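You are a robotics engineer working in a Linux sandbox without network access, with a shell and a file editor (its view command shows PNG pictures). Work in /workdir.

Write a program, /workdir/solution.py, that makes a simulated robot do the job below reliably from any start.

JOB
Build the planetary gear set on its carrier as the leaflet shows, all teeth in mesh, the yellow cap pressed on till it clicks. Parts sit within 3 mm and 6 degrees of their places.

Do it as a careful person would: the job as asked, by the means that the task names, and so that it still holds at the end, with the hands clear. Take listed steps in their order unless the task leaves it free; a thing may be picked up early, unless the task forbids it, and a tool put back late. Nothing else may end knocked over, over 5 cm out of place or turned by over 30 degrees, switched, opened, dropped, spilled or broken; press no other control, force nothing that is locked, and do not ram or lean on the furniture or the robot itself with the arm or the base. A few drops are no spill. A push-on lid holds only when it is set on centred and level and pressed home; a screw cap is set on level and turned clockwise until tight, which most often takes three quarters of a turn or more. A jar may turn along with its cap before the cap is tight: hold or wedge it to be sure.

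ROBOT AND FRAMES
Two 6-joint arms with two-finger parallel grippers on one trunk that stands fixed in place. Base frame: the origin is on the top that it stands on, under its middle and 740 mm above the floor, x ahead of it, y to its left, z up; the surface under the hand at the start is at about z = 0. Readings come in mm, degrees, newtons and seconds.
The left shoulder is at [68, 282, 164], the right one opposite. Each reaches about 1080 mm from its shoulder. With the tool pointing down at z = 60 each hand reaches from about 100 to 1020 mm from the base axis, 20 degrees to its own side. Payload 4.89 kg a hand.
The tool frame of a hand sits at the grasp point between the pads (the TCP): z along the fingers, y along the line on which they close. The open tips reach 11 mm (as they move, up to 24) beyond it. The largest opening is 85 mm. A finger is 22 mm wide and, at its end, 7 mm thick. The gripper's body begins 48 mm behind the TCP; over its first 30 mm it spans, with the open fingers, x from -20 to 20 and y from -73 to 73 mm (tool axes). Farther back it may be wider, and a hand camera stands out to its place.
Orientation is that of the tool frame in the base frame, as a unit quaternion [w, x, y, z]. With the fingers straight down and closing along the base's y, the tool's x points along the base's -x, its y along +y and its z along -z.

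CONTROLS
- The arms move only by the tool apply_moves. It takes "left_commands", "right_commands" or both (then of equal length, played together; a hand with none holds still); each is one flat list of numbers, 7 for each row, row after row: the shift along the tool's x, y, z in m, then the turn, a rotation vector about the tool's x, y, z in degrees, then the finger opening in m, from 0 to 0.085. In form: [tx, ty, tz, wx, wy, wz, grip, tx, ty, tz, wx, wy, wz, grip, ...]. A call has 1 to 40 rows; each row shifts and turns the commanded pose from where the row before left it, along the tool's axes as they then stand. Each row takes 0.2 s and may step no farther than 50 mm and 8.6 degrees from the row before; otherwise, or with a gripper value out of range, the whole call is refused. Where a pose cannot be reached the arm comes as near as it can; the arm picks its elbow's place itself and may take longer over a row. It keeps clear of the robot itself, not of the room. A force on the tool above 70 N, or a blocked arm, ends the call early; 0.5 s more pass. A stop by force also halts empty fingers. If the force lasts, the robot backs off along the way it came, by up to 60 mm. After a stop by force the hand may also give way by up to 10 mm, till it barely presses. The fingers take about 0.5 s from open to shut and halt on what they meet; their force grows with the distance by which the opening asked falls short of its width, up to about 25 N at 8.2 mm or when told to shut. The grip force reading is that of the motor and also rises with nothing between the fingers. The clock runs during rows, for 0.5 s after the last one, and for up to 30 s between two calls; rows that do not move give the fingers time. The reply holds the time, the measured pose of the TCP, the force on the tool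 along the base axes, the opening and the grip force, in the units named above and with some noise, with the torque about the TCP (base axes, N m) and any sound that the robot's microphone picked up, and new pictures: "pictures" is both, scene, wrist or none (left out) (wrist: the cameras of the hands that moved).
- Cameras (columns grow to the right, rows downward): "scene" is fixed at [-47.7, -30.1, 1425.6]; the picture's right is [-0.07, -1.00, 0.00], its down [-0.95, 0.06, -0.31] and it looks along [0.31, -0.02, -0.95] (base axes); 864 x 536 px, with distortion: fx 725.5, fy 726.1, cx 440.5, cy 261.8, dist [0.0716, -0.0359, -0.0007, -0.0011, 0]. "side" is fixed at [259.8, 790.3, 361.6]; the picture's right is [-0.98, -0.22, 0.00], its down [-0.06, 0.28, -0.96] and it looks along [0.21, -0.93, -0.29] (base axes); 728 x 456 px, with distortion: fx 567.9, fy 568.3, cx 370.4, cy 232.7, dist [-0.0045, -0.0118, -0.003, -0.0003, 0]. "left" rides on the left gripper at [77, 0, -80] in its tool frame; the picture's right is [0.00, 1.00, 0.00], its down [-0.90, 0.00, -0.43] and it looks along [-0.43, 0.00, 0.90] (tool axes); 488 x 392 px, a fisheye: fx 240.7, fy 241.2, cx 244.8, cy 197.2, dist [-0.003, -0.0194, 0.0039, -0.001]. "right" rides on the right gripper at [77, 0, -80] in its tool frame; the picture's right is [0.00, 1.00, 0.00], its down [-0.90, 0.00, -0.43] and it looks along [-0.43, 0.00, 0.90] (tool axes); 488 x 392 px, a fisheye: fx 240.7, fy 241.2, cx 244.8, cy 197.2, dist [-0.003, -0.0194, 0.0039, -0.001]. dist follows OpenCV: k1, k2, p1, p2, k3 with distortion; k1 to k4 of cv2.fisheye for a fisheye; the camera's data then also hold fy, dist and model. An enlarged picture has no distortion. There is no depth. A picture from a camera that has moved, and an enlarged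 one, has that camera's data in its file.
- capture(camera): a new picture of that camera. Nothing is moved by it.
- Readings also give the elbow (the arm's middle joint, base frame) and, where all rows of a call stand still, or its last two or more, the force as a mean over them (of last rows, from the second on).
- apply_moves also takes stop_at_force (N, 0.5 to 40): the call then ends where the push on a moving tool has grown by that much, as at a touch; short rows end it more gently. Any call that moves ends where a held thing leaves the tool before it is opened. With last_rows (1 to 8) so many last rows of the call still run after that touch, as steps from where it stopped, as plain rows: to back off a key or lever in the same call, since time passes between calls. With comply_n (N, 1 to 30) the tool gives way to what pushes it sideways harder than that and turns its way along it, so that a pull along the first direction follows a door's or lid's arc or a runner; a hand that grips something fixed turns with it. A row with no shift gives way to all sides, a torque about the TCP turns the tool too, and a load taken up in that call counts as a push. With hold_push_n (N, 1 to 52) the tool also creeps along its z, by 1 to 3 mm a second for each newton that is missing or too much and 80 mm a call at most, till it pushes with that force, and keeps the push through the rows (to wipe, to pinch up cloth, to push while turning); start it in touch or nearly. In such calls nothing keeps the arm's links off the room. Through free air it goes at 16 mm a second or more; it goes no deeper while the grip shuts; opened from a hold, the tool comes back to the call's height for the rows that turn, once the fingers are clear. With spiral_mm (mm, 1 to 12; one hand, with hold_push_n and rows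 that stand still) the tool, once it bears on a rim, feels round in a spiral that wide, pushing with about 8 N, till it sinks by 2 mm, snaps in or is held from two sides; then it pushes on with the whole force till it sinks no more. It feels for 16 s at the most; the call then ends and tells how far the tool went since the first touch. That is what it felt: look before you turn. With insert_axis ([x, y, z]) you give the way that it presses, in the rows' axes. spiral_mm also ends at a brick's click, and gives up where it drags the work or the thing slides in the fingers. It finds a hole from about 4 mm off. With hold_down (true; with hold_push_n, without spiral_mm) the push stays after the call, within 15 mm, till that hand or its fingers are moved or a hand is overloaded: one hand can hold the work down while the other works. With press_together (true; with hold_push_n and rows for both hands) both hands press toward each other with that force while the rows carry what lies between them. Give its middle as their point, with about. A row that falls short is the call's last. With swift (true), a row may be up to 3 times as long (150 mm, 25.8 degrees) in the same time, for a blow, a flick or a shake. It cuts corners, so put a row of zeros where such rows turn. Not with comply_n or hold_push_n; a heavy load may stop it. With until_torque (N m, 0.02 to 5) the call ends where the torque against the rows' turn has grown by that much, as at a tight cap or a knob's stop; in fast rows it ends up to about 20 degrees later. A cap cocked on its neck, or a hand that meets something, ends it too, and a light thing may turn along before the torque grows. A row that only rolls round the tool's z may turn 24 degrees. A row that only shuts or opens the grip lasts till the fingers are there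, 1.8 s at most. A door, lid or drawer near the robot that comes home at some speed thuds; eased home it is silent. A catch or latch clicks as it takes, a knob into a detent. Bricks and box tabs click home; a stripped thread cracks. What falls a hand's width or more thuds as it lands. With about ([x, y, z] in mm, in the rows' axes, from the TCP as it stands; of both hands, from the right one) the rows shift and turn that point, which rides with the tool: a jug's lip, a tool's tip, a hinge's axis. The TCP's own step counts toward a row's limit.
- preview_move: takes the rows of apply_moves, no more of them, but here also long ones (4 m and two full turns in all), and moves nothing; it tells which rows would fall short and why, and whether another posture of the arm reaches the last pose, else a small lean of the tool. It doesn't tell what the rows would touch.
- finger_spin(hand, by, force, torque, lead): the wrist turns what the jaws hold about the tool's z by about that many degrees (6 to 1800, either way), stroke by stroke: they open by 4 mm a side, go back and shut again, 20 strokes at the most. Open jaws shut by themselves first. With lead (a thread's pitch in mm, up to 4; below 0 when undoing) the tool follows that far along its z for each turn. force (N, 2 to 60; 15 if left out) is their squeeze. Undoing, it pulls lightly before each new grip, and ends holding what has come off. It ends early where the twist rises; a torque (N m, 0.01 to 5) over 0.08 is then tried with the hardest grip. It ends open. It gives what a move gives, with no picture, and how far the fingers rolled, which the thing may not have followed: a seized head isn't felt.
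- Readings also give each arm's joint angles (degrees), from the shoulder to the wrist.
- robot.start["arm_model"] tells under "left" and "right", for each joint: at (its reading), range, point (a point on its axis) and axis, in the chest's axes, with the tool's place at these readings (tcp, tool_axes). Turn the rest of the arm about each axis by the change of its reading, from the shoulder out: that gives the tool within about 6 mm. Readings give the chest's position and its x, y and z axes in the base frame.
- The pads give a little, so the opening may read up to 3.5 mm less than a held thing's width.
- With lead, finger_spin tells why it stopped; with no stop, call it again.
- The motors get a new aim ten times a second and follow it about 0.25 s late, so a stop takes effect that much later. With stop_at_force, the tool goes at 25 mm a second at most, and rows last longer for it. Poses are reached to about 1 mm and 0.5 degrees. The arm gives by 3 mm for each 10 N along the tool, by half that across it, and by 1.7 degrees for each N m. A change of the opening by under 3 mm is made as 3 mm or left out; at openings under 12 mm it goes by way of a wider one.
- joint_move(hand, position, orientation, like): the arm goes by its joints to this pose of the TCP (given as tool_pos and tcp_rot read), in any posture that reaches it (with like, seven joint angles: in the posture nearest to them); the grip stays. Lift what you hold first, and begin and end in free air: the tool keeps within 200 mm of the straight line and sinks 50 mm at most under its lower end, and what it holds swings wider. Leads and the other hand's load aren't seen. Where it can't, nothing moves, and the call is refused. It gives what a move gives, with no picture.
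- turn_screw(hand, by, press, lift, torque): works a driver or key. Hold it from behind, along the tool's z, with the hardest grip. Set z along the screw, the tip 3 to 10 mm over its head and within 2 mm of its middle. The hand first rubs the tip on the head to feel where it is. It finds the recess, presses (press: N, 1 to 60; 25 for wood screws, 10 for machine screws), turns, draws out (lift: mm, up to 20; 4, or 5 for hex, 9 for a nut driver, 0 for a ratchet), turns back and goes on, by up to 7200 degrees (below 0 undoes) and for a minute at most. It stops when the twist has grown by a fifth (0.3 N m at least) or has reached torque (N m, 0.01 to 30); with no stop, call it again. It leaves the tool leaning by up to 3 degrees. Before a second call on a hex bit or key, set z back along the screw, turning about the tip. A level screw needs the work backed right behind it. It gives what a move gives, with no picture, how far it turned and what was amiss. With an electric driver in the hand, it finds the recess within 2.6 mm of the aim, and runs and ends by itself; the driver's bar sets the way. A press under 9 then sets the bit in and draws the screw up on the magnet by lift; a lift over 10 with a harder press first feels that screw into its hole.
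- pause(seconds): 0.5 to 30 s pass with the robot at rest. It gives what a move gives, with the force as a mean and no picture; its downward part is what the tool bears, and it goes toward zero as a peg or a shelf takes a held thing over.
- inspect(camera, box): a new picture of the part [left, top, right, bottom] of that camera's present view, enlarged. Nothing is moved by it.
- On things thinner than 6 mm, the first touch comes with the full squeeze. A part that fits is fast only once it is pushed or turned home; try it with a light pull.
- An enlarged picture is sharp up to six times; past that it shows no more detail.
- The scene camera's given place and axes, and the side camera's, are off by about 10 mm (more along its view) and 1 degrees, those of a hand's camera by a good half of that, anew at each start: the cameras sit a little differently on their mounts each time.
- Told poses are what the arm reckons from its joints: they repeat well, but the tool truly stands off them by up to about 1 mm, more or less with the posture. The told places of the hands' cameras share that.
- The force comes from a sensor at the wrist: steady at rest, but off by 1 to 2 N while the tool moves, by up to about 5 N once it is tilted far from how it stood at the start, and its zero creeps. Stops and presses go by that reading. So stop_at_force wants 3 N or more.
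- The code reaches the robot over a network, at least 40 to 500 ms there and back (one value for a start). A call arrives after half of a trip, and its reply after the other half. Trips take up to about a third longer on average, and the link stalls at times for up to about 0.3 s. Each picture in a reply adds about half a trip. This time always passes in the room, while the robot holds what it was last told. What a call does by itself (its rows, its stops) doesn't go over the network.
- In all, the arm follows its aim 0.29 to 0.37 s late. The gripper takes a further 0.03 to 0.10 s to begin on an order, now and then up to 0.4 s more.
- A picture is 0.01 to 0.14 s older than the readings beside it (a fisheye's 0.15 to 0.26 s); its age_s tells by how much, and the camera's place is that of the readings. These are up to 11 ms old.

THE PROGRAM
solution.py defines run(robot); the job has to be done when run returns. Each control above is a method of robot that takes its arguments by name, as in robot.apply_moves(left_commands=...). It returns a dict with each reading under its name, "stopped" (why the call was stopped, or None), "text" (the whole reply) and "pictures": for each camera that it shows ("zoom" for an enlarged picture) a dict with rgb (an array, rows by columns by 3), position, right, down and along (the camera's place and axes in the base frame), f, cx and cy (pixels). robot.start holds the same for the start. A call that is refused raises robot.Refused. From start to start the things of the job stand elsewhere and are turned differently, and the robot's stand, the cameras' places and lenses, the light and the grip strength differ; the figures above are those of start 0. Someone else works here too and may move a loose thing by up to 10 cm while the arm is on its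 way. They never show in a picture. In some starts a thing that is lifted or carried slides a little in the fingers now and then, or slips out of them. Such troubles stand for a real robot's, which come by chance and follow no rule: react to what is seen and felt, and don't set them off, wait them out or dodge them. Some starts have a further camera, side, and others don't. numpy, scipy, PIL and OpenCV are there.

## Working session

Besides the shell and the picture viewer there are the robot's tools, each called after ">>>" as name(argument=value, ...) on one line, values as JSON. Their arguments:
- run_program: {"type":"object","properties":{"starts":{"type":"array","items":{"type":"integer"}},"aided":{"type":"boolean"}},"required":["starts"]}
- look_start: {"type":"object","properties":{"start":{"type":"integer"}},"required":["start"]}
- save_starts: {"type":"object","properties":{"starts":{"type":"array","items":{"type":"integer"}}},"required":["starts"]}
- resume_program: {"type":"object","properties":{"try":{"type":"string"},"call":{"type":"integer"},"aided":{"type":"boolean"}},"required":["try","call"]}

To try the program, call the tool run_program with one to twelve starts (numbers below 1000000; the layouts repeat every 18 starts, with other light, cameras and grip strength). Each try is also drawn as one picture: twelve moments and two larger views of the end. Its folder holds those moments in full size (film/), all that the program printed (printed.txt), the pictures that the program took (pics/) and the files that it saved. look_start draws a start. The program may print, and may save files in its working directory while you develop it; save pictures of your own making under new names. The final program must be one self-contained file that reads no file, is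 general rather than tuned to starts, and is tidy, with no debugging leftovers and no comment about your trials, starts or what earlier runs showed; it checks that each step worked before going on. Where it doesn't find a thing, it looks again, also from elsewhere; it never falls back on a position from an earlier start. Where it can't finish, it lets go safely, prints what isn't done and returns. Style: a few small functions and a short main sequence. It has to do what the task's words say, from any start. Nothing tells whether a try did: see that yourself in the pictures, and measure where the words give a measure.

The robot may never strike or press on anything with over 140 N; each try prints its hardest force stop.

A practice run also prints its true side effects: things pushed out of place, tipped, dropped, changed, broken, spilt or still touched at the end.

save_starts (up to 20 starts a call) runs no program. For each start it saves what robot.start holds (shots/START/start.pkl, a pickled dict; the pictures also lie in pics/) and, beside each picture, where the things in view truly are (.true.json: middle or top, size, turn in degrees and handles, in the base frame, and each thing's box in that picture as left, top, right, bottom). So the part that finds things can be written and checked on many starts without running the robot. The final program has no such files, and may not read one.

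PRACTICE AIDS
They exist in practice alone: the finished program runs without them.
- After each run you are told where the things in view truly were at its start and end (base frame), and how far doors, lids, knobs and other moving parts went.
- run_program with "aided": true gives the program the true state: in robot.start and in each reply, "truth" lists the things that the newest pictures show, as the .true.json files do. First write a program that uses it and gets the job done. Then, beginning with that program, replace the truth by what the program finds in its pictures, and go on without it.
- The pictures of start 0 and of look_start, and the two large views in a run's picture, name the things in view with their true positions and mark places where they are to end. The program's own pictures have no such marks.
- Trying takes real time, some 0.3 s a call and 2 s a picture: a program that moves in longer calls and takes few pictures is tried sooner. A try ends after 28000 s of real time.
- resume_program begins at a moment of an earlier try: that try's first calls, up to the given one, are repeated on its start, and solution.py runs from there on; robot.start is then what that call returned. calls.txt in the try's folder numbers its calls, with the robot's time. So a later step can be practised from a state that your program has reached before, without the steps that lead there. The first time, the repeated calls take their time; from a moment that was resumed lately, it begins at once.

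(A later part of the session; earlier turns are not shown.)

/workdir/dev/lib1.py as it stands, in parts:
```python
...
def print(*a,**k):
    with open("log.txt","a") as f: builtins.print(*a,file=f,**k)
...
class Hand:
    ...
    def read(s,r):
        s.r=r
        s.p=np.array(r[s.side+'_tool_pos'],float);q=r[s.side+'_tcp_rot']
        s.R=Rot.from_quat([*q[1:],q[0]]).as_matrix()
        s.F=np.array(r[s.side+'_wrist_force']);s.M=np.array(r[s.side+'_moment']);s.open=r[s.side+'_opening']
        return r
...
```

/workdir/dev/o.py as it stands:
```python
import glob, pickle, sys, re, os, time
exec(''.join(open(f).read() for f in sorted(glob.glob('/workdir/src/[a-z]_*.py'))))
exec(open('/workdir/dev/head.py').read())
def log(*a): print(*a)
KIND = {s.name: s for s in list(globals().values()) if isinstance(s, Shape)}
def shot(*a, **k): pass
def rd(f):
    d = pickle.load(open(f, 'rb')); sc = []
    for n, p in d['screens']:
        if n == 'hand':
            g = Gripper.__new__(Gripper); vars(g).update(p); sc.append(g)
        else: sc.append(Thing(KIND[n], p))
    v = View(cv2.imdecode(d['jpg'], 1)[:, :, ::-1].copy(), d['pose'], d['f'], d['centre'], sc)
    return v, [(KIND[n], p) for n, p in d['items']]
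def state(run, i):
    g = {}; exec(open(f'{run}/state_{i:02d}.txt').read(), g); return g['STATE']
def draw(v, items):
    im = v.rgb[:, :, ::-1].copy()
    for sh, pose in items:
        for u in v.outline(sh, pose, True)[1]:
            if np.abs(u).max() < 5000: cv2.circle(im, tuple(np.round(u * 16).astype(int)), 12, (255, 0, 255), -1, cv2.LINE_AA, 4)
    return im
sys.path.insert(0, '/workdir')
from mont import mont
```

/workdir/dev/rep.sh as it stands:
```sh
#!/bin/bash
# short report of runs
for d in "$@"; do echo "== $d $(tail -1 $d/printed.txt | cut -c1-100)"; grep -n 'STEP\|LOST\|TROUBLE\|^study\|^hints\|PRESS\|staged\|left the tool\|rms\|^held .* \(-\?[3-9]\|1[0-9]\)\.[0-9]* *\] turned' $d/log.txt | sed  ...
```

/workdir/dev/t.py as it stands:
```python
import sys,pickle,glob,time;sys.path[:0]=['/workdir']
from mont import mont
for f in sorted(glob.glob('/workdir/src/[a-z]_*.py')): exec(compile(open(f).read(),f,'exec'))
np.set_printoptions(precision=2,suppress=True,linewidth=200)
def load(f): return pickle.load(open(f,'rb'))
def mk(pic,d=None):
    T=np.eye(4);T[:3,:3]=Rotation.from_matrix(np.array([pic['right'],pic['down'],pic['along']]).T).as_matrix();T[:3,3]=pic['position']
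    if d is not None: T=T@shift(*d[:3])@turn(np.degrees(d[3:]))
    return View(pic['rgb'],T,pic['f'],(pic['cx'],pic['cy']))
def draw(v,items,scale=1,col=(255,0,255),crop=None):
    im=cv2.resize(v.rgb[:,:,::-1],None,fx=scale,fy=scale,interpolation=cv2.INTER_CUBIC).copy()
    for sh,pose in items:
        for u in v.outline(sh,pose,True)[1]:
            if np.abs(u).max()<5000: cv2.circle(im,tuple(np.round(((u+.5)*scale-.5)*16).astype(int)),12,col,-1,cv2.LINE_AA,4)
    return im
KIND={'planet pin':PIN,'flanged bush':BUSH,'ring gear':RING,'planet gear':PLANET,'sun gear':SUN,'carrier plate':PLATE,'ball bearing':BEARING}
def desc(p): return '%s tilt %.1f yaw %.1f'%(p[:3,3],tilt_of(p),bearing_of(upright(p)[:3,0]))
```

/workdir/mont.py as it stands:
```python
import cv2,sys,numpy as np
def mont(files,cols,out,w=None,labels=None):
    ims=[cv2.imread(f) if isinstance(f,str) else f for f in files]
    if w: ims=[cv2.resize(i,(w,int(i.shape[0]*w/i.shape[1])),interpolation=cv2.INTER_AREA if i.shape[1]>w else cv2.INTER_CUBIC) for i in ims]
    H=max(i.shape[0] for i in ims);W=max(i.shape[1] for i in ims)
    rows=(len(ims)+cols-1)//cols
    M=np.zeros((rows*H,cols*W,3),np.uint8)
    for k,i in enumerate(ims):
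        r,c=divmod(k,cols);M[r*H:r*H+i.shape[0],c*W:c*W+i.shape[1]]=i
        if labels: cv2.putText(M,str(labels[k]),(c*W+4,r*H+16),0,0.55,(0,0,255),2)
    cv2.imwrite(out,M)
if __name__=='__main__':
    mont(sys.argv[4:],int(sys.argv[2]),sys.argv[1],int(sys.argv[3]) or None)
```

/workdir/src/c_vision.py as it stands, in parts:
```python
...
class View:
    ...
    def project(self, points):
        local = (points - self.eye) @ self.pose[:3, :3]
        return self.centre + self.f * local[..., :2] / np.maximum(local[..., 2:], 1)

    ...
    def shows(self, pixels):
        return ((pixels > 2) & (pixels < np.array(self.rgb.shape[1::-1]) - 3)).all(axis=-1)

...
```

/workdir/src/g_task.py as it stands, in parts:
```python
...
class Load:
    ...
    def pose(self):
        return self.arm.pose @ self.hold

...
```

>>> run_program(starts=[0,2,4,9,13,19], aided=true)

```text
start 0: the program ran to its end; ended at 874 s after 499 calls; force stops 0; side effects: none; picture: runs/015_start0/film.png
truly, at the start (base frame, mm): planet pin middle [427.0, 246.0, 26.0], turned -90.0 degrees; flanged bush middle [403.0, 299.0, 12.0], turned 151.0 degrees; planet gear middle [501.0, -105.0, 11.0], turned 164.0 degrees; planet pin middle [427.0, 192.0, 26.0], turned -90.0 degrees; flanged bush middle [514.0, 27.0, 12.0], turned -74.0 degrees; planet gear middle [228.0, -132.0, 11.0], turned -2.0 degrees; planet pin middle [427.0, 138.0, 26.0], turned -90.0 degrees; flanged bush middle [181.0, 25.0, 12.0], turned 95.0 degrees; planet gear middle [313.0, -348.0, 11.0], turned -140.0 degrees; planet pin middle [427.0, 84.0, 26.0], turned -90.0 degrees; flanged bush middle [248.0, 62.0, 12.0], turned -112.0 degrees; planet gear middle [258.0, -1.0, 11.0], turned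 -165.0 degrees; ring gear middle [366.0, -514.0, 11.0], turned -146.0 degrees; sun gear middle [193.0, 148.0, 36.0], turned 118.0 degrees; carrier plate middle [468.0, -284.0, 13.0], turned -100.0 degrees; ball bearing middle [503.0, -40.0, 5.0], turned 11.0 degrees
truly, at the end (base frame, mm): planet pin middle [385.0, -140.0, 46.0], turned -120.0 degrees; flanged bush middle [385.0, -140.0, 46.0], turned -178.0 degrees; planet gear middle [424.0, -100.0, 48.0], turned 173.0 degrees; planet pin middle [345.0, -100.0, 46.0], turned -129.0 degrees; flanged bush middle [424.0, -100.0, 46.0], turned -88.0 degrees; planet gear middle [345.0, -100.0, 48.0], turned -7.0 degrees; planet pin middle [385.0, -60.0, 46.0], turned -104.0 degrees; flanged bush middle [385.0, -60.0, 46.0], turned 112.0 degrees; planet gear middle [385.0, -140.0, 48.0], turned -97.0 degrees; planet pin middle [425.0, -100.0, 46.0], turned -103.0 degrees; flanged bush middle [345.0, -100.0, 46.0], turned -97.0 degrees; planet gear middle [385.0, -61.0, 48.0], turned -165.0 degrees; ring gear middle [385.0, -100.0, 39.0], turned -111.0 degrees; sun gear middle [385.0, -100.0, 60.0], turned 131.0 degrees; carrier plate middle [384.0, -100.0, 62.0], turned -90.0 degrees; ball bearing middle [385.0, -100.0, 70.0], turned 11.0 degrees
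The gear set is built.

start 2: the program crashed; ended at 480 s after 235 calls; force stops 7, the hardest at 110 N; side effects: none; picture: runs/015_start2/film.png
truly, at the start (base frame, mm): planet pin middle [427.0, 346.0, 26.0], turned -90.0 degrees; flanged bush middle [463.0, 235.0, 24.0], turned -77.0 degrees; planet gear middle [207.0, -117.0, 11.0], turned 66.0 degrees; planet pin middle [427.0, 292.0, 26.0], turned -90.0 degrees; flanged bush middle [333.0, 408.0, 9.0], turned 4.0 degrees; planet gear middle [302.0, -232.0, 11.0], turned -160.0 degrees; planet pin middle [427.0, 238.0, 26.0], turned -90.0 degrees; flanged bush middle [505.0, 390.0, 12.0], turned 94.0 degrees; planet gear middle [506.0, -9.0, 11.0], turned 150.0 degrees; planet pin middle [427.0, 184.0, 26.0], turned -90.0 degrees; flanged bush middle [239.0, -18.0, 12.0], turned 132.0 degrees; planet gear middle [614.0, -241.0, 11.0], turned -158.0 degrees; ring gear middle [302.0, -434.0, 9.0], turned 174.0 degrees; sun gear middle [449.0, 402.0, 36.0], turned -35.0 degrees; carrier plate middle [470.0, -190.0, 13.0], turned -90.0 degrees; ball bearing middle [524.0, 90.0, 5.0], turned -164.0 degrees
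truly, at the end (base frame, mm): planet pin middle [385.0, -40.0, 46.0], turned -135.0 degrees; flanged bush middle [385.0, 41.0, 46.0], turned -107.0 degrees; planet gear middle [207.0, -117.0, 11.0], turned 66.0 degrees; planet pin middle [345.0, 0.0, 46.0], turned -120.0 degrees; flanged bush middle [333.0, 408.0, 9.0], turned 4.0 degrees; planet gear middle [302.0, -232.0, 11.0], turned -160.0 degrees; planet pin middle [385.0, 40.0, 46.0], turned -99.0 degrees; flanged bush middle [345.0, 0.0, 46.0], turned 35.0 degrees; planet gear middle [506.0, -9.0, 11.0], turned 150.0 degrees; planet pin middle [425.0, 0.0, 46.0], turned -103.0 degrees; flanged bush middle [425.0, 0.0, 46.0], turned 118.0 degrees; planet gear middle [614.0, -241.0, 11.0], turned -158.0 degrees; ring gear middle [302.0, -434.0, 9.0], turned 174.0 degrees; sun gear middle [449.0, 402.0, 36.0], turned -35.0 degrees; carrier plate middle [470.0, -190.0, 13.0], turned -90.0 degrees; ball bearing middle [524.0, 90.0, 5.0], turned -164.0 degrees
Not done: could not fit the bush
Traceback (most recent call last):
  File "solution.py", line 1234, in run
    arm.travel(arm.rest, cell.obstacles())
    ~~~~~~~~~~^^^^^^^^^^^^^^^^^^^^^^^^^^^^
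  File "solution.py", line 623, in travel
    raise Trouble(f'the {self.side} hand was held up on its way')
<run_path>.Trouble: the right hand was held up on its way

start 4: the program ran to its end; ended at 1279 s after 596 calls; force stops 0; side effects: none; picture: runs/015_start4/film.png
truly, at the start (base frame, mm): planet pin middle [427.0, 346.0, 26.0], turned -90.0 degrees; flanged bush middle [300.0, 268.0, 24.0], turned 119.0 degrees; planet gear middle [253.0, -37.0, 11.0], turned -105.0 degrees; planet pin middle [427.0, 292.0, 26.0], turned -90.0 degrees; flanged bush middle [396.0, 137.0, 12.0], turned -99.0 degrees; planet gear middle [276.0, -155.0, 11.0], turned 134.0 degrees; planet pin middle [427.0, 238.0, 26.0], turned -90.0 degrees; flanged bush middle [250.0, 297.0, 12.0], turned 52.0 degrees; planet gear middle [147.0, 34.0, 11.0], turned -50.0 degrees; planet pin middle [427.0, 184.0, 26.0], turned -90.0 degrees; flanged bush middle [494.0, 49.0, 12.0], turned 143.0 degrees; planet gear middle [140.0, -216.0, 11.0], turned 162.0 degrees; ring gear middle [231.0, -369.0, 9.0], turned 104.0 degrees; sun gear middle [552.0, 296.0, 18.0], turned 108.0 degrees; carrier plate middle [470.0, -190.0, 13.0], turned -90.0 degrees; ball bearing middle [549.0, -14.0, 5.0], turned -86.0 degrees
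truly, at the end (base frame, mm): planet pin middle [385.0, -40.0, 46.0], turned -136.0 degrees; flanged bush middle [346.0, 0.0, 46.0], turned 97.0 degrees; planet gear middle [425.0, 1.0, 48.0], turned -126.0 degrees; planet pin middle [345.0, 0.0, 46.0], turned -136.0 degrees; flanged bush middle [385.0, 40.0, 46.0], turned -98.0 degrees; planet gear middle [385.0, 40.0, 48.0], turned 146.0 degrees; planet pin middle [385.0, 40.0, 46.0], turned -120.0 degrees; flanged bush middle [385.0, -40.0, 46.0], turned 36.0 degrees; planet gear middle [346.0, 0.0, 48.0], turned -12.0 degrees; planet pin middle [425.0, 0.0, 46.0], turned -105.0 degrees; flanged bush middle [425.0, 1.0, 46.0], turned 113.0 degrees; planet gear middle [384.0, -39.0, 48.0], turned 144.0 degrees; ring gear middle [384.0, 0.0, 39.0], turned 119.0 degrees; sun gear middle [552.0, 296.0, 18.0], turned 108.0 degrees; carrier plate middle [470.0, -190.0, 13.0], turned -90.0 degrees; ball bearing middle [549.0, -14.0, 5.0], turned -86.0 degrees
Not done: could not fit the sun gear

start 9: the program ran to its end; ended at 934 s after 474 calls; force stops 1, the hardest at 70 N; side effects: none; picture: runs/015_start9/film.png
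truly, at the start (base frame, mm): planet pin middle [427.0, 446.0, 26.0], turned -90.0 degrees; flanged bush middle [241.0, 297.0, 12.0], turned 146.0 degrees; planet gear middle [194.0, 204.0, 11.0], turned 126.0 degrees; planet pin middle [427.0, 392.0, 26.0], turned -90.0 degrees; flanged bush middle [247.0, 113.0, 12.0], turned 150.0 degrees; planet gear middle [104.0, -131.0, 11.0], turned -52.0 degrees; planet pin middle [427.0, 338.0, 26.0], turned -90.0 degrees; flanged bush middle [522.0, 342.0, 12.0], turned -45.0 degrees; planet gear middle [515.0, 274.0, 11.0], turned 55.0 degrees; planet pin middle [427.0, 284.0, 26.0], turned -90.0 degrees; flanged bush middle [521.0, 55.0, 12.0], turned -139.0 degrees; planet gear middle [356.0, -55.0, 11.0], turned 72.0 degrees; ring gear middle [420.0, -327.0, 11.0], turned 179.0 degrees; sun gear middle [326.0, 493.0, 36.0], turned -43.0 degrees; carrier plate middle [470.0, -90.0, 13.0], turned -90.0 degrees; ball bearing middle [348.0, 245.0, 13.0], turned -179.0 degrees
truly, at the end (base frame, mm): planet pin middle [385.0, 60.0, 46.0], turned -146.0 degrees; flanged bush middle [345.0, 100.0, 46.0], turned 106.0 degrees; planet gear middle [345.0, 100.0, 48.0], turned 128.0 degrees; planet pin middle [345.0, 100.0, 46.0], turned -125.0 degrees; flanged bush middle [386.0, 140.0, 46.0], turned 167.0 degrees; planet gear middle [386.0, 60.0, 48.0], turned -75.0 degrees; planet pin middle [385.0, 140.0, 46.0], turned -122.0 degrees; flanged bush middle [386.0, 60.0, 46.0], turned -70.0 degrees; planet gear middle [386.0, 141.0, 48.0], turned 38.0 degrees; planet pin middle [425.0, 100.0, 46.0], turned -101.0 degrees; flanged bush middle [425.0, 100.0, 46.0], turned -137.0 degrees; planet gear middle [426.0,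 100.0, 48.0], turned 83.0 degrees; ring gear middle [386.0, 100.0, 39.0], turned -164.0 degrees; sun gear middle [385.0, 100.0, 60.0], turned -93.0 degrees; carrier plate middle [386.0, 100.0, 62.0], turned -90.0 degrees; ball bearing middle [385.0, 100.0, 70.0], turned -89.0 degrees
The gear set is built.

start 13: the program ran to its end; ended at 993 s after 493 calls; force stops 0; side effects: none; picture: runs/015_start13/film.png
truly, at the start (base frame, mm): planet pin middle [427.0, 346.0, 26.0], turned -90.0 degrees; flanged bush middle [250.0, 216.0, 12.0], turned -17.0 degrees; planet gear middle [258.0, -8.0, 11.0], turned 149.0 degrees; planet pin middle [427.0, 292.0, 26.0], turned -90.0 degrees; flanged bush middle [497.0, 128.0, 12.0], turned 49.0 degrees; planet gear middle [150.0, 55.0, 11.0], turned 120.0 degrees; planet pin middle [427.0, 238.0, 26.0], turned -90.0 degrees; flanged bush middle [493.0, 287.0, 12.0], turned 18.0 degrees; planet gear middle [517.0, -93.0, 11.0], turned -7.0 degrees; planet pin middle [427.0, 184.0, 26.0], turned -90.0 degrees; flanged bush middle [292.0, 96.0, 12.0], turned 46.0 degrees; planet gear middle [154.0, -106.0, 11.0], turned -121.0 degrees; ring gear middle [409.0, -434.0, 11.0], turned -54.0 degrees; sun gear middle [262.0, 439.0, 36.0], turned -28.0 degrees; carrier plate middle [470.0, -190.0, 13.0], turned -90.0 degrees; ball bearing middle [224.0, 94.0, 5.0], turned 32.0 degrees
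truly, at the end (base frame, mm): planet pin middle [385.0, -40.0, 46.0], turned -135.0 degrees; flanged bush middle [345.0, 0.0, 46.0], turned -16.0 degrees; planet gear middle [385.0, 40.0, 48.0], turned 145.0 degrees; planet pin middle [345.0, 0.0, 46.0], turned -120.0 degrees; flanged bush middle [425.0, 0.0, 46.0], turned 34.0 degrees; planet gear middle [345.0, -1.0, 48.0], turned 146.0 degrees; planet pin middle [385.0, 40.0, 46.0], turned -120.0 degrees; flanged bush middle [386.0, -40.0, 46.0], turned -27.0 degrees; planet gear middle [426.0, -1.0, 48.0], turned 11.0 degrees; planet pin middle [425.0, 0.0, 46.0], turned -106.0 degrees; flanged bush middle [385.0, 40.0, 46.0], turned 61.0 degrees; planet gear middle [386.0, -40.0, 48.0], turned -148.0 degrees; ring gear middle [385.0, -1.0, 39.0], turned -23.0 degrees; sun gear middle [262.0, 439.0, 36.0], turned -28.0 degrees; carrier plate middle [470.0, -190.0, 13.0], turned -90.0 degrees; ball bearing middle [224.0, 94.0, 5.0], turned 32.0 degrees
Not done: could not fit the sun gear

start 19: the program ran to its end; ended at 761 s after 473 calls; force stops 0; side effects: none; picture: runs/015_start19/film.png
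truly, at the start (base frame, mm): planet pin middle [427.0, 396.0, 26.0], turned -90.0 degrees; flanged bush middle [531.0, 298.0, 12.0], turned -1.0 degrees; planet gear middle [311.0, -107.0, 11.0], turned 170.0 degrees; planet pin middle [427.0, 342.0, 26.0], turned -90.0 degrees; flanged bush middle [362.0, 363.0, 24.0], turned 80.0 degrees; planet gear middle [206.0, 53.0, 11.0], turned 136.0 degrees; planet pin middle [427.0, 288.0, 26.0], turned -90.0 degrees; flanged bush middle [213.0, 364.0, 12.0], turned 51.0 degrees; planet gear middle [294.0, 169.0, 11.0], turned 165.0 degrees; planet pin middle [427.0, 234.0, 26.0], turned -90.0 degrees; flanged bush middle [219.0, 180.0, 12.0], turned -131.0 degrees; planet gear middle [137.0, -72.0, 11.0], turned 80.0 degrees; ring gear middle [382.0, -374.0, 11.0], turned 71.0 degrees; sun gear middle [175.0, 256.0, 36.0], turned 22.0 degrees; carrier plate middle [470.0, -140.0, 13.0], turned -90.0 degrees; ball bearing middle [272.0, 348.0, 17.0], turned 135.0 degrees
truly, at the end (base frame, mm): planet pin middle [385.0, 10.0, 46.0], turned -135.0 degrees; flanged bush middle [385.0, 90.0, 46.0], turned -31.0 degrees; planet gear middle [345.0, 50.0, 48.0], turned 171.0 degrees; planet pin middle [345.0, 50.0, 46.0], turned -121.0 degrees; flanged bush middle [345.0, 50.0, 46.0], turned 35.0 degrees; planet gear middle [385.0, 90.0, 48.0], turned 171.0 degrees; planet pin middle [385.0, 90.0, 46.0], turned -120.0 degrees; flanged bush middle [385.0, 10.0, 46.0], turned 21.0 degrees; planet gear middle [425.0, 51.0, 48.0], turned 170.0 degrees; planet pin middle [425.0, 50.0, 46.0], turned -104.0 degrees; flanged bush middle [425.0, 50.0, 46.0], turned -118.0 degrees; planet gear middle [386.0, 10.0, 48.0],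 turned 59.0 degrees; ring gear middle [385.0, 50.0, 39.0], turned 91.0 degrees; sun gear middle [385.0, 50.0, 60.0], turned 22.0 degrees; carrier plate middle [386.0, 50.0, 62.0], turned -90.0 degrees; ball bearing middle [385.0, 50.0, 70.0], turned 105.0 degrees
The gear set is built.
```

```bash
cd /workdir; dev/rep.sh runs/015_*
```

```text
== runs/015_start0 The gear set is built.
  s 26:cal rms 0.29
  s 41:cal rms 0.23
  s5 221:TROUBLE the fingers did not get hold of the bush
  s5 226:LOST the bush is not where it was [247.25 62.15 12.13]
  s5 229:hints [('0.83', ([151., 70., 12.]))]
  s5 232:study bush [151.4 70.18 12.25] 0.86 [152.31 70.33 0.16] tilt 0.1 yaw 0.0
  s6 277:held 0.82 moved [-0.1 -0.26 11.22] turned [-0.46 0.1 0.03]
  s8 338: r t485 [ 353. -240. 126.9] open 0.0 19.7 stopped in row 9 (right hand): the held thing left the tool; the commanded pose is now the measured one 
  s8 339:TROUBLE the ring gear slipped out of the fingers
  s8 341:LOST the ring gear is not where it was [ 382.87 -295.34 105.98]
  s8 344:hints [('0.55', ([ 361., -340., 8.])), ('0.19', ([ 427., -225., 8.]))]
  s8 347:study ring gear [ 361.32 -340.19 8.5 ] 0.67 [ 359.06 -342.82 11.72] tilt 10.3 yaw 47.4
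  s8 362:held 0.43 moved [0.29 1.31 3.66] turned [-2.68 0.95 0.24]
  s17 653:PRESS 25 0.8 True
== runs/015_start13 Not done: could not fit the sun gear
  s 26:cal rms 0.25
  s 41:cal rms 0.18
  s4 186:LOST the bush is not where it was [497.74 127.39 11.82]
  s4 189:hints [('0.76', ([566., 71., 12.])), ('0.41', ([304., 99., 12.]))]
  s4 192:study bush [566.28 70.71 12.25] 0.86 [567.17 70.34 -1.43] tilt 0.5 yaw 0.0
  s13 502:LOST the sun gear is not where it was [279.09 182.31 30.04]
  s13 505:hints [('0.37', ([334., 88., 18.])), ('0.37', ([368., 84., 18.])), ('0.35', ([342., 107., 65.])), ('0.35', ([353., 98., 48.])), ('0.28', ([291., 68., 65.]))]
  s13 508:study sun gear [334.15 87.94 18.04] 0.15 [360.15 86.4 14.23] tilt 72.4 yaw -66.6
  s13 513:study sun gear [368.44 83.84 18.04] 0.13 [323.75 70.09 24.76] tilt 83.4 yaw -30.8
  s13 518:study sun gear [341.92 106.61 65.04] 0.06 [376.31 50.37 44.41] tilt 107.5 yaw 121.0
  s13 523:study sun gear [279.09 182.31 24. ] 0.17 [288.78 188.7 55.49] tilt 91.8 yaw 172.9
  s13 543:hints [('0.53', ([279., 180., 30.])), ('0.52', ([279., 200., 30.])), ('0.49', ([428., 8., 35.])), ('0.49', ([278., 357., 30.])), ('0.49', ([253., 294., 18.]))]
  s13 547:study sun gear [278.86 179.79 30.04] 0.16 [288.77 186.06 54.9 ] tilt 91.7 yaw 169.6
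  s13 552:study sun gear [427.62 8.11 35.5 ] 0.19 [394.31 -25.46 7.92] tilt 35.5 yaw 29.0
  s13 557:study sun gear [278.35 356.67 30.04] 0.15 [276.32 343.51 78.33] tilt 84.7 yaw 91.5
  s13 562:study sun gear [252.92 294.12 18.04] 0.08 [242.92 308.33 42.45] tilt 120.1 yaw 16.6
  s13 582:hints [('0.60', ([-53., -12., 18.])), ('0.59', ([ -53., -111., 18.])), ('0.58', ([ -54., -169., 18.])), ('0.55', ([ 19., -258., 18.])), ('0.52', ([337., 4., 35.
  s13 598:TROUBLE no hand can look at [-53. -12.]
  s13 616:hints [('0.53', ([279., 179., 30.])), ('0.52', ([278., 201., 30.])), ('0.50', ([428., 8., 35.])), ('0.49', ([278., 357., 30.])), ('0.48', ([341., 8., 35.]))]
  s13 620:study sun gear [278.84 178.95 30.04] 0.06 [286.8 123.3 23.15] tilt 98.6 yaw 96.7
  s13 625:study sun gear [278.5 200.87 30.04] 0.15 [235.38 198.37 31.61] tilt 88.1 yaw 2.5
  s13 630:study sun gear [427.74 7.83 35.5 ] 0.31 [434.58 -25.46 -0.59] tilt 23.7 yaw 103.3
  s13 634:TROUBLE found no way to take the sun gear
  s13 636:TROUBLE found no way to take the sun gear
== runs/015_start19 The gear set is built.
  s 26:cal rms 0.21
  s 41:cal rms 0.31
  s4 191:TROUBLE the fingers did not get hold of the bush
  s4 196:LOST the bush is not where it was [219.61 179.11 11.74]
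  s4 199:hints [('0.77', ([249., 122., 12.]))]
  s4 202:study bush [249.33 122.25 12.25] 0.85 [249.9 122.38 -0.04] tilt 1.1 yaw 0.0
  s8 340:held 0.39 moved [-0.13 -0.26 4.12] turned [-0.93 1.74 -0.11]
  s17 621:PRESS 25 0.5 True
== runs/015_start2 <run_path>.Trouble: the right hand was held up on its way
  s 26:cal rms 0.23
  s 41:cal rms 0.20
  s0 80:held 0.50 moved [-0.08 0.15 9.48] turned [ 0.4 0.65 -0.04]
  s1 106:held 0.55 moved [-0.3 0.37 4.56] turned [ 0.1 0.79 -0. ]
  s7 274:TROUBLE the right hand was held up on its way
  s7 277:TROUBLE the right hand was held up on its way
  s7 280:TROUBLE the right hand was held up on its way
  s7 283:TROUBLE the right hand was held up on its way
  s7 286:TROUBLE the right hand was held up on its way
  s7 289:TROUBLE the right hand was held up on its way
  s7 292:TROUBLE the right hand was held up on its way
  s7 295:TROUBLE the right hand was held up on its way
  s7 298:TROUBLE the right hand was held up on its way
  s7 301:TROUBLE the right hand was held up on its way
  s7 304:TROUBLE the right hand was held up on its way
  s7 307:TROUBLE the right hand was held up on its way
== runs/015_start4 Not done: could not fit the sun gear
  s 26:cal rms 0.33
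  s 41:cal rms 0.29
  s8 367:held 0.23 moved [0.05 0.63 5.44] turned [-7.25 -2.66 -0.98]
  s13 543:LOST the sun gear is not where it was [ 224.65 -293.2 18.04]
  s13 546:hints [('0.36', ([ 428., -320., 18.])), ('0.31', ([ 420., -327., 18.])), ('0.30', ([ 355., -366., 18.])), ('0.29', ([ 405., -381., 18.])), ('0.25', ([ 237., -16
  s13 549:study sun gear [ 428.13 -319.87 18.04] 0.09 [ 413.35 -339.54 32.71] tilt 77.3 yaw 15.1
  s13 554:study sun gear [ 224.65 -293.2 12. ] 0.00 [ 244.53 -290.58 61.57] tilt 144.0 yaw 143.0
  s13 559:study sun gear [ 354.65 -366.01 18.04] 0.10 [ 393.36 -368.12 28.67] tilt 100.3 yaw -171.8
  s13 564:study sun gear [ 405.14 -381.35 18.04] 0.08 [ 393.77 -366.16 114.17] tilt 148.4 yaw -97.6
  s13 585:hints [('0.53', ([424., 11., 35.])), ('0.49', ([339., 9., 35.])), ('0.49', ([357., 11., 35.])), ('0.49', ([279., 182., 30.])), ('0.48', ([279., 359., 30.]))]
  s13 589:study sun gear [423.66 10.73 35.5 ] 0.09 [446.56 64.48 25.59] tilt 72.3 yaw -126.6
  s13 594:study sun gear [338.81 8.74 35.5 ] 0.26 [340.1 -22.27 1.78] tilt 22.8 yaw 90.3
  s13 599:study sun gear [278.85 182.39 30.04] 0.08 [235.92 192.32 27.53] tilt 87.2 yaw -8.2
  s13 604:study sun gear [278.61 359.21 30.04] 0.14 [288.45 340.73 36.98] tilt 91.5 yaw 175.2
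  s13 624:hints [('0.61', ([-56., -15., 18.])), ('0.59', ([ -55., -177., 18.])), ('0.59', ([-55., -80., 18.])), ('0.59', ([-52., 289., 18.])), ('0.59', ([-54., 149., 18.]
  s13 640:TROUBLE no hand can look at [-56. -15.]
  s13 658:hints [('0.50', ([357., 11., 35.])), ('0.49', ([340., 9., 35.])), ('0.48', ([279., 181., 30.])), ('0.48', ([381., 52., 35.])), ('0.48', ([279., 203., 30.]))]
  s13 662:study sun gear [356.82 10.77 35.5 ] 0.18 [364.67 6.65 3.9 ] tilt 36.0 yaw 65.7
  s13 667:study sun gear [278.97 180.76 30.04] 0.16 [235.42 193.1 30.14] tilt 90.7 yaw -17.2
  s13 672:study sun gear [380.63 52.15 35.5 ] 0.07 [365.46 35.5 48.79] tilt 99.7 yaw 114.3
  s13 677:study sun gear [279.27 203.24 30.04] 0.17 [292. 208.4 20.62] tilt 76.6 yaw 172.8
  s13 697:hints [('0.60', ([-56., -58., 18.])), ('0.60', ([ -55., -165., 18.])), ('0.59', ([-52., 284., 18.])), ('0.58', ([-54., 175., 18.])), ('0.56', ([-54., 84., 18.])
  s13 713:TROUBLE no hand can look at [-56. -58.]
  s13 731:hints [('0.50', ([339., 9., 35.])), ('0.49', ([279., 184., 30.])), ('0.48', ([279., 190., 30.])), ('0.48', ([279., 359., 30.])), ('0.47', ([357., 11., 35.]))]
== runs/015_start9 The gear set is built.
  s 26:cal rms 0.30
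  s 41:cal rms 2.16
  s8 313:held 0.44 moved [-0.97 0.49 3.2 ] turned [-0.76 0.2 0.33]
  s15 568:held 0.25 moved [ 1.98 0.05 -6.59] turned [-0.07 19.88 0.09]
  s17 633:PRESS 25 0.9 True
```

```bash
cd /workdir; f() { sed 's/  */ /g;s/; the commanded pose.*//;s/M \[[^]]*\]//' | cut -c1-230; }; sed -n '266,281p' runs/015_start2/log.txt | f; echo; grep -n 'cal ' runs/015_start9/log.txt | tail -7; grep -n 'above 70\|N on\|blocked' runs/015_start9/log.txt | f; sed -n '552,590p' runs/015_start9/log.txt | grep -v shot | f
```

```text
 also pin 0.61 [40.09 0.5 22.46] tilt 1.1 yaw -2.9
 also pin 0.52 [ 0.88 40.22 22.58] tilt 0.3 yaw 0.6
 also pin 0.73 [-39.58 -0. 22.67] tilt 0.1 yaw 0.0
 also pin 0.74 [ 0.15 -39.63 23.73] tilt 0.2 yaw -0.0
STEP 7 call 208 time 430.6 cpu 99
PLAN bush [ 659.17 -405.06 10.9 ] tilt 99.0 yaw -96.0 | right [ 655.72 -437.86 24.4 ] tilt 59.0 yaw -96.0 
 l t437 [459.8 420.6 339.3] miss [-0.1 0.5 -0.7 0. -0.11 -0. ] F [ 0.8 -0.1 0.9]  open 85.2 0.0 
 r t444 [ 645.8 -537.2 52.7] miss [ 0.41 -0.16 42.19 0.16 -0. 0.23] F [ 2.8 -0.4 1.7]  open 85.2 0.0 stopped in row 32 (right hand): the force on the tool passed its limit at 70 N (the readings are from after the stop)
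TROUBLE the right hand was held up on its way
PLAN bush [ 659.17 -405.06 10.9 ] tilt 99.0 yaw -96.0 | right [ 655.72 -437.86 24.4 ] tilt 59.0 yaw -96.0 
 r t446 [ 650.4 -543.8 26.6] miss [ 5.01 -6.76 16.09 -5.92 -4.52 0.19] F [ 4.4 -2. 43.8]  open 85.5 0.6 ['stops so far: 1, the hardest at 70 N']
TROUBLE the right hand was held up on its way
PLAN bush [ 659.17 -405.06 10.9 ] tilt 99.0 yaw -96.0 | right [ 655.72 -437.86 24.4 ] tilt 59.0 yaw -96.0 
 r t449 [ 649.1 -539. 33.2] miss [ 3.71 -1.96 22.69 -3.72 -3.97 0.01] F [2.5 1.1 5.5]  open 85.2 0.2 stopped in row 6 (right hand): the force on the tool passed its limit at 90 N (the readings are from after the stop)
TROUBLE the right hand was held up on its way
PLAN bush [ 659.17 -405.06 10.9 ] tilt 99.0 yaw -96.0 | right [ 655.72 -437.86 24.4 ] tilt 59.0 yaw -96.0 

30:cal 0.68 [370.42 102.84  10.17] tilt 0.3 yaw -0.0
32:cal 0.71 [383.78 114.64  12.39] tilt 0.4 yaw -0.0
34:cal 0.59 [377.4  113.82  10.19] tilt 0.4 yaw -0.1
36:cal 0.26 [375.95 100.34   6.74] tilt 1.1 yaw 0.2
38:cal 0.67 [372.74  90.36   7.59] tilt 0.4 yaw 0.1
40:cal 0.61 [380.02  85.14   8.19] tilt 0.4 yaw -0.0
41:cal rms 2.16
STEP 15 call 406 time 791.6 cpu 61
PLAN bearing [348.19 245.85 -0. ] tilt 0.0 yaw 0.0 | left [348.19 235.76 27.51] tilt 8.0 yaw -90.0 
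 r t801 [ 460.3 -420.2 339. ] miss [ 0.5 -0.2 -1. 0. 0.23 0.11] F [0.7 0.3 0.6]  open 84.9 0.0 ['stops so far: 1, the hardest at 70 N']
 l t808 [347.4 169.5 101.9] miss [ 0.38 -0.11 0.17 -0.3 0.06 0.25] F [0.9 0.3 0.6]  open 84.9 0.1 ['stops so far: 1, the hardest at 70 N']
seen 0.69 [348.2 244.99 0.12] tilt 0.1 yaw 0.0
 l t812 [347.2 226. 92. ] miss [ 0.06 0.12 0. 0.11 -0.27 0.08] F [0.5 0.3 0.5]  open 84.9 0.0 ['stops so far: 1, the hardest at 70 N']
seen 0.51 [348.48 245.09 -0.13] tilt 1.2 yaw -0.0
 l t817 [348. 232.7 45.8] miss [ 0.43 0.21 0.31 0.12 -0.03 -0.15] F [0.3 0.2 1.6]  open 42.8 0.1 ['stops so far: 1, the hardest at 70 N']
 l t819 [347.7 234.9 27.3] miss [-0.05 -0.12 -0.08 0.11 -0.03 -0.06] F [ 0.7 -0.5 0.5]  open 42.8 0.2 ['stops so far: 1, the hardest at 70 N']
 l t820 [347.6 234.9 27.3] miss [-0.15 -0.12 -0.08 0.12 -0.03 -0.15] F [ 0.3 -1. 0.7]  open 34.7 31.8 ['stops so far: 1, the hardest at 70 N']
 l t822 [347.9 235.1 47.5] miss [ 0.3 0.2 0.2 -0.01 -0.01 0.08] F [0. 0.3 0. ]  open 34.7 32.2 ['stops so far: 1, the hardest at 70 N']
 l t828 [396. 100.7 143. ] miss [ 0.02 0.4 -0.07 0.03 0.03 0.09] F [ 0.5 1.2 -0.8]  open 34.7 32.0 ['stops so far: 1, the hardest at 70 N']
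held 0.25 moved [ 1.98 0.05 -6.59] turned [-0.07 19.88 0.09]
 l t831 [391.2 99.8 139.1] miss [ 0.16 -0.85 -0.05 0.02 0.16 -0.01] F [ 0.6 -1.2 1. ]  open 34.7 31.7 ['stops so far: 1, the hardest at 70 N']
held 0.61 moved [-0.43 0.43 -1.67] turned [ 0.38 9.07 -1. ]
 l t834 [388.1 100.7 137.6] miss [-0.1 0.51 -0.43 0.01 0.21 -0.14] F [-1.2 -1.3 1.5]  open 34.7 31.7 ['stops so far: 1, the hardest at 70 N']
held 0.61 moved [-0.12 0. -0.05] turned [ 0.1 -0.02 -0.34]
 l t837 [388.1 100.8 113.2] miss [ 0.14 0.54 0.17 -0.11 0.11 -0.16] F [-1.5 -1. 1.8]  open 34.7 31.5 ['stops so far: 1, the hardest at 70 N']
 l t840 [387.9 100.6 91.2] miss [-0.3 0.41 6.17 -0. -0.14 -0.14] F [-2. -1.8 2.8]  open 34.7 31.4 stopped in row 10 (left hand): the force on the tool changed by as much as was asked
held 0.49 moved [-0.43 -0.05 0.18] turned [ 0.38 2.15 -1.33]
 height 4.2 [0.41 0.25]
 l t847 [388.2 100.1 91.2] miss [-0. -0.09 0.01 -0.15 0.11 0.07] F [-0.3 -1.1 5.4]  open 34.7 32.0 ['stops so far: 1, the hardest at 70 N']
 l t848 [388. 100.2 91.1] miss [-0.2 0.01 6.07 -0.29 -0.02 0.15] F [-1.3 -1.3 2.9]  open 34.7 31.6 stopped in row 3 (left hand): the force on the tool changed by as much as was asked
held 0.43 moved [-0.44 0. 0.16] turned [ 0.2 1.61 -0.7 ]
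 height 4.1 [-0.11 0.2 ]
 l t855 [388.6 100. 91.6] miss [ 0.4 -0.19 0.5 0.31 -0.27 0.03] F [-0.3 -0.8 4.9]  open 34.7 31.9 ['stops so far: 1, the hardest at 70 N']
 l t856 [388.5 100.1 91.4] miss [ 0.3 -0.09 6.37 -0.03 0.21 0.09] F [-1.7 -1.9 2.9]  open 34.7 31.9 stopped in row 3 (left hand): the force on the tool changed by as much as was asked
held 0.50 moved [-0.48 0.13 0.48] turned [ 0.36 2.18 -1.27]
 height 4.4 [-0.11 -0.21]
```

View /workdir/runs/015_start2/film.png

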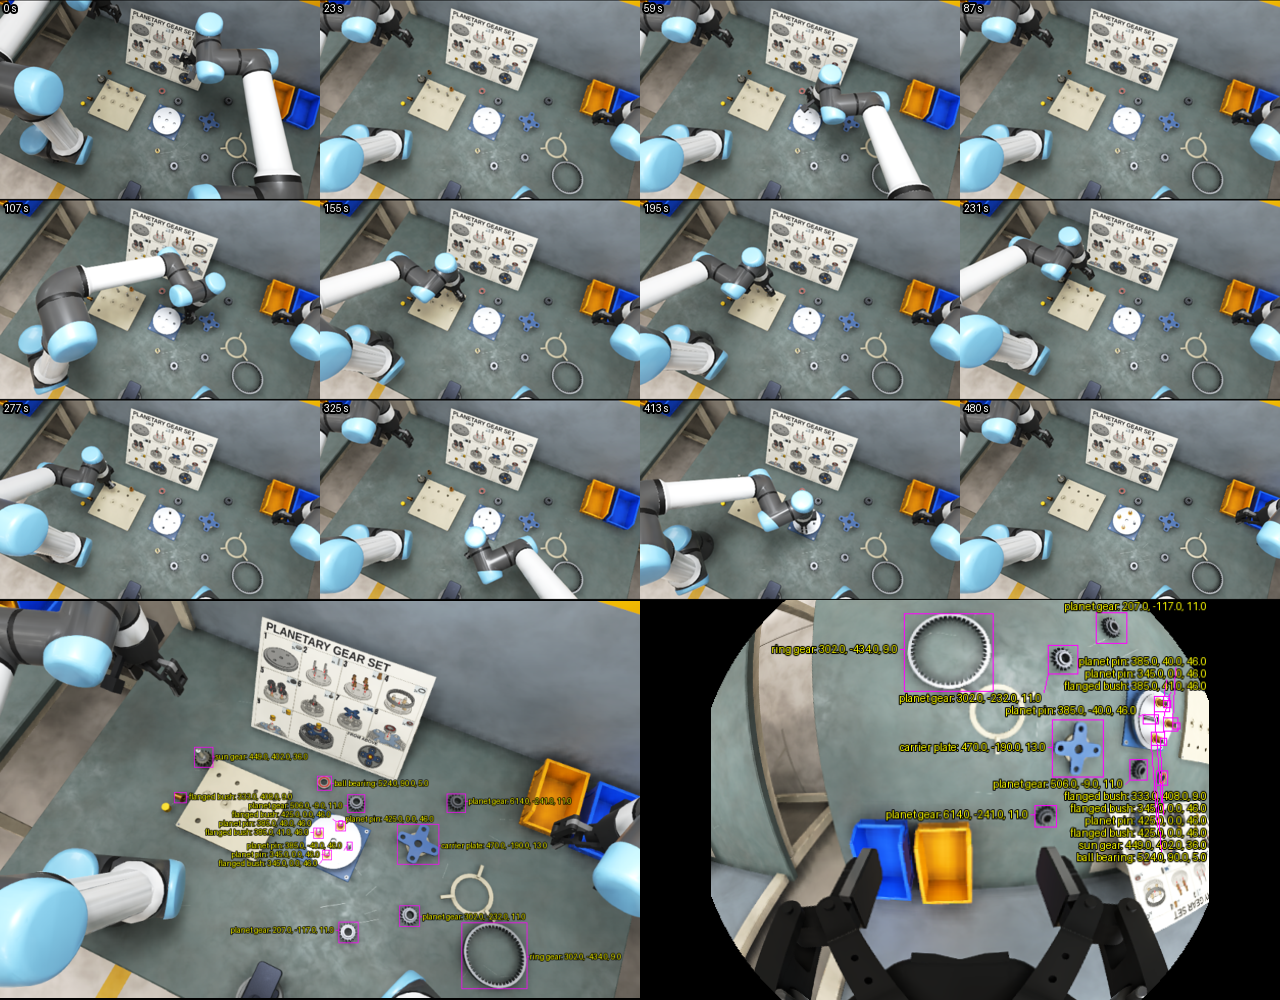

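```bash
cd /workdir; f() { sed 's/  */ /g;s/; the commanded pose.*//;s/M \[[^]]*\]//' | cut -c1-200; }; grep -n -B4 -A2 'passed its limit' runs/015_start9/log.txt | f; grep -h adopt runs/015_start{13,4,2}/log.txt | grep 'sun\|tilt 9' ; python3 - <<'E'
exec(open('/workdir/dev/o.py').read())
ims=[]
for run,pl in [('runs/015_start13',(262,439,36)),('runs/015_start4',(552,296,18)),('runs/015_start2',(333,408,9)),('runs/015_start2',(449,402,36)),('runs/015_start9',(326,493,36))]:
    L=[]
    for f in sorted(glob.glob(run+'/p*_sweep.pkl')):
        v,_=rd(f); c=v.project(np.array(pl,float))
        if v.shows(c) and min(c.min(),488-c.max())>15:
            r=v.f*55/((np.array(pl)-v.eye)@v.pose[:3,2])
            L.append(cv2.resize(cv2.getRectSubPix(v.rgb[:,:,::-1].copy(),(int(2*r),int(2*r)),tuple(map(float,c))),(260,260),interpolation=cv2.INTER_CUBIC)); print(f,v.rgb.shape,r/55)
    ims+=(L+[np.zeros((260,260,3),np.uint8)]*3)[:3]
mont([ims[3*c+r] for r in range(3) for c in range(5)],5,'v/a.png')
E
```

```text
415- shot p066_planet_gear [('ball bearing', [348.0, 245.0, 13.0], 31)]
416-phases [-10.15]
417- l t603 [195.3 204.4 56.7] miss [ 0.36 -0.36 -0.31 -0.15 -0.05 -0.08] F [0.6 0.5 1.6]  open 34.4 0.2 
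418- l t605 [195.1 205.2 37.9] miss [ 0.16 0.44 -0.11 -0.15 -0.05 -0.08] F [-0.5 -0.3 0.7]  open 34.4 0.1 
419: l t606 [195. 205.2 37.8] miss [ 0.06 0.44 -0.21 -0.1 0.05 -0.08] F [-0.9 0.4 0.9]  open 26.0 32.5 stopped in row 1 (left hand): the force on the tool passed its limit at 70 N (the readings are fr
420- l t608 [194.4 205.5 58.6] miss [-0.6 0.3 0.8 -0. -0. -0. ] F [-0.6 0.2 -1.2]  open 26.0 31.5 ['stops so far: 1, the hardest at 70 N']
421-phases [-10.15]
adopt sun gear 0.54 [245.52 182.31  41.6 ] tilt 109.0 yaw 0.0
adopt sun gear 0.50 [ 228.16 -326.58   29.6 ] tilt 109.0 yaw 96.0
adopt sun gear 0.56 [449.49 401.74  -0.  ] tilt 0.0 yaw 12.0
adopt bush 0.38 [ 659.17 -405.06   10.9 ] tilt 99.0 yaw -96.0
runs/015_start13/p004_sweep.pkl (488, 488, 3) 1.051473755194628
runs/015_start4/p001_sweep.pkl (488, 488, 3) 0.9618487133452166
runs/015_start4/p002_sweep.pkl (488, 488, 3) 1.0774058126256256
runs/015_start2/p001_sweep.pkl (488, 488, 3) 1.2231452790159543
runs/015_start2/p004_sweep.pkl (488, 488, 3) 0.9699689784295029
runs/015_start2/p001_sweep.pkl (488, 488, 3) 1.1373685904859747
runs/015_start9/p001_sweep.pkl (488, 488, 3) 1.3546628776940695
runs/015_start9/p004_sweep.pkl (488, 488, 3) 1.0716507741632437
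```

View /workdir/v/a.png

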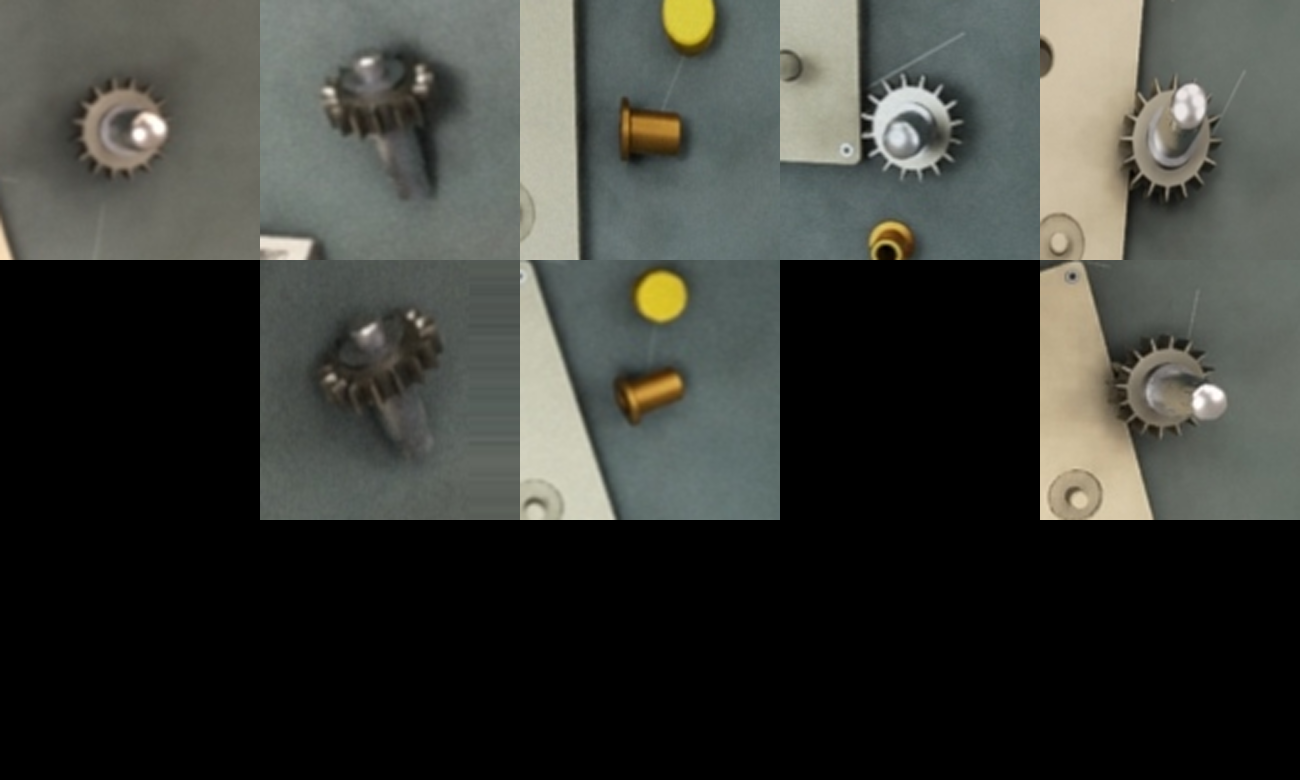

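```bash
cd /workdir; python3 - <<'E'
import glob,collections,re
S=collections.defaultdict(list)
for f in glob.glob('runs/01[45]_*/log.txt'):
    cur=None;k=0
    for l in open(f):
        if l.startswith('PLAN'): cur=l.split('[')[0][5:].strip();k=0
        if l.startswith('seen'): S[cur,k].append(float(l.split()[1]));k+=1
for k in sorted(S): v=sorted(S[k]); print(k,len(v),v[:6],'med',v[len(v)//2])
E
cat dev/t3.py; python3 - <<'E'
exec(open('/workdir/dev/o.py').read())
ims=[]
for run in ['runs/015_start2','runs/015_start9']:
    for f in sorted(glob.glob(run+'/p*_sweep.pkl'))[4:]:
        v,_=rd(f); ims.append(v.rgb[:,:,::-1])
mont(ims,4,'v/a.png',380)
E
```

```text
('bearing', 0) 5 [0.69, 0.75, 0.93, 0.95, 0.96] med 0.93
('bearing', 1) 5 [0.51, 0.77, 0.84, 0.88, 0.88] med 0.84
('bush', 0) 37 [0.0, 0.0, 0.69, 0.79, 0.86, 0.87] med 0.89
('bush', 1) 35 [-0.02, 0.0, 0.78, 0.79, 0.8, 0.81] med 0.85
('cap', 0) 5 [0.87, 0.87, 0.92, 0.93, 0.94] med 0.92
('cap', 1) 5 [0.72, 0.82, 0.83, 0.86, 0.87] med 0.83
('carrier plate', 0) 5 [0.81, 0.82, 0.82, 0.83, 0.83] med 0.82
('carrier plate', 1) 5 [0.76, 0.76, 0.77, 0.78, 0.79] med 0.77
('pin', 0) 46 [0.37, 0.4, 0.41, 0.45, 0.49, 0.51] med 0.82
('pin', 1) 40 [0.06, 0.26, 0.36, 0.37, 0.57, 0.58] med 0.71
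('planet gear', 0) 28 [0.81, 0.84, 0.85, 0.85, 0.86, 0.86] med 0.87
('planet gear', 1) 28 [0.72, 0.73, 0.74, 0.74, 0.75, 0.75] med 0.77
('ring gear', 0) 8 [0.61, 0.73, 0.76, 0.76, 0.77, 0.77] med 0.77
('ring gear', 1) 8 [0.59, 0.7, 0.7, 0.7, 0.71, 0.73] med 0.71
('sun gear', 0) 7 [0.0, 0.02, 0.79, 0.8, 0.82, 0.83] med 0.8
('sun gear', 1) 5 [0.71, 0.72, 0.73, 0.76, 0.8] med 0.73
exec(open('/workdir/dev/t.py').read())
import collections
S=collections.defaultdict(lambda:([],[]));out=[]
for f in sorted(glob.glob('/workdir/runs/00[89]_start*/survey.pkl'))[int(sys.argv[1]):int(sys.argv[2])]:
    d=load(f);T=d['truth'];pins=sorted([t['centre'] for t in T if t['name']=='planet pin'],key=lambda c:c[1])
    car=np.array([pins[0][0]-43,pins[0][1]-184]);t0=time.time();V=[mk(z) for z in d['HZ']];msg=''
    lev=lambda p:[12 if abs(p[0]-car[0]+19)<102 and abs(p[1]-car[1]-265)<113 else 0]
    for sh in (CARRIER,BOARD,LEAFLET):
        c=sorted([x for v in V for x in sightings(v,sh,sh.rests,lambda p:[0])],key=lambda x:-x[0]);b=c[0]
        o=[x[0] for x in c if norm(x[2][:2,3]-b[2][:2,3])>40][0]
        msg+=' | %s %.2f/%.2f %s %.0f'%(sh.name,b[0],o,(b[2][:2,3]-car).round(),bearing_of(b[2][:3,0]))
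    t1=time.time()
    for sh in (RING,PLATE,PLANET,SUN,BUSH,BEARING,CAP):
        c=sorted([x+(k,) for k,v in enumerate(V) for x in sightings(v,sh,sh.rests[:1],lev)],key=lambda x:-x[0])
        c=[(x[0],carry(x[2],sh.middle),x[3]) for x in c]
        tr=[t for t in T if KIND[t['name']] is sh] if sh is not CAP else [dict(centre=c[0][1],tilt=0)]
        for t in tr:
            m=[x for x in c if norm(x[1][:2]-t['centre'][:2])<20]
            S[sh.name][0].append((round(m[0][0],2) if m else 0,f[-14:-11],np.round(t['centre'][:2]).tolist(),t['tilt']))
        for x in c:
            if min([norm(x[1][:2]-t['centre'][:2]) for t in T+tr])>35: S[sh.name][1].append((round(x[0],2),f[-14:-11],x[2],x[1][:2].round().tolist()))
    print(f[-14:-11],'%.1f %.1f'%(t1-t0,time.time()-t1),msg,flush=True)
for k,(a,b) in sorted(S.items()):
    print(k,'median',np.median([x[0] for x in a]),'\n   worst true',sorted(a)[:5],'\n   best false',sorted(b)[::-1][:5])
```

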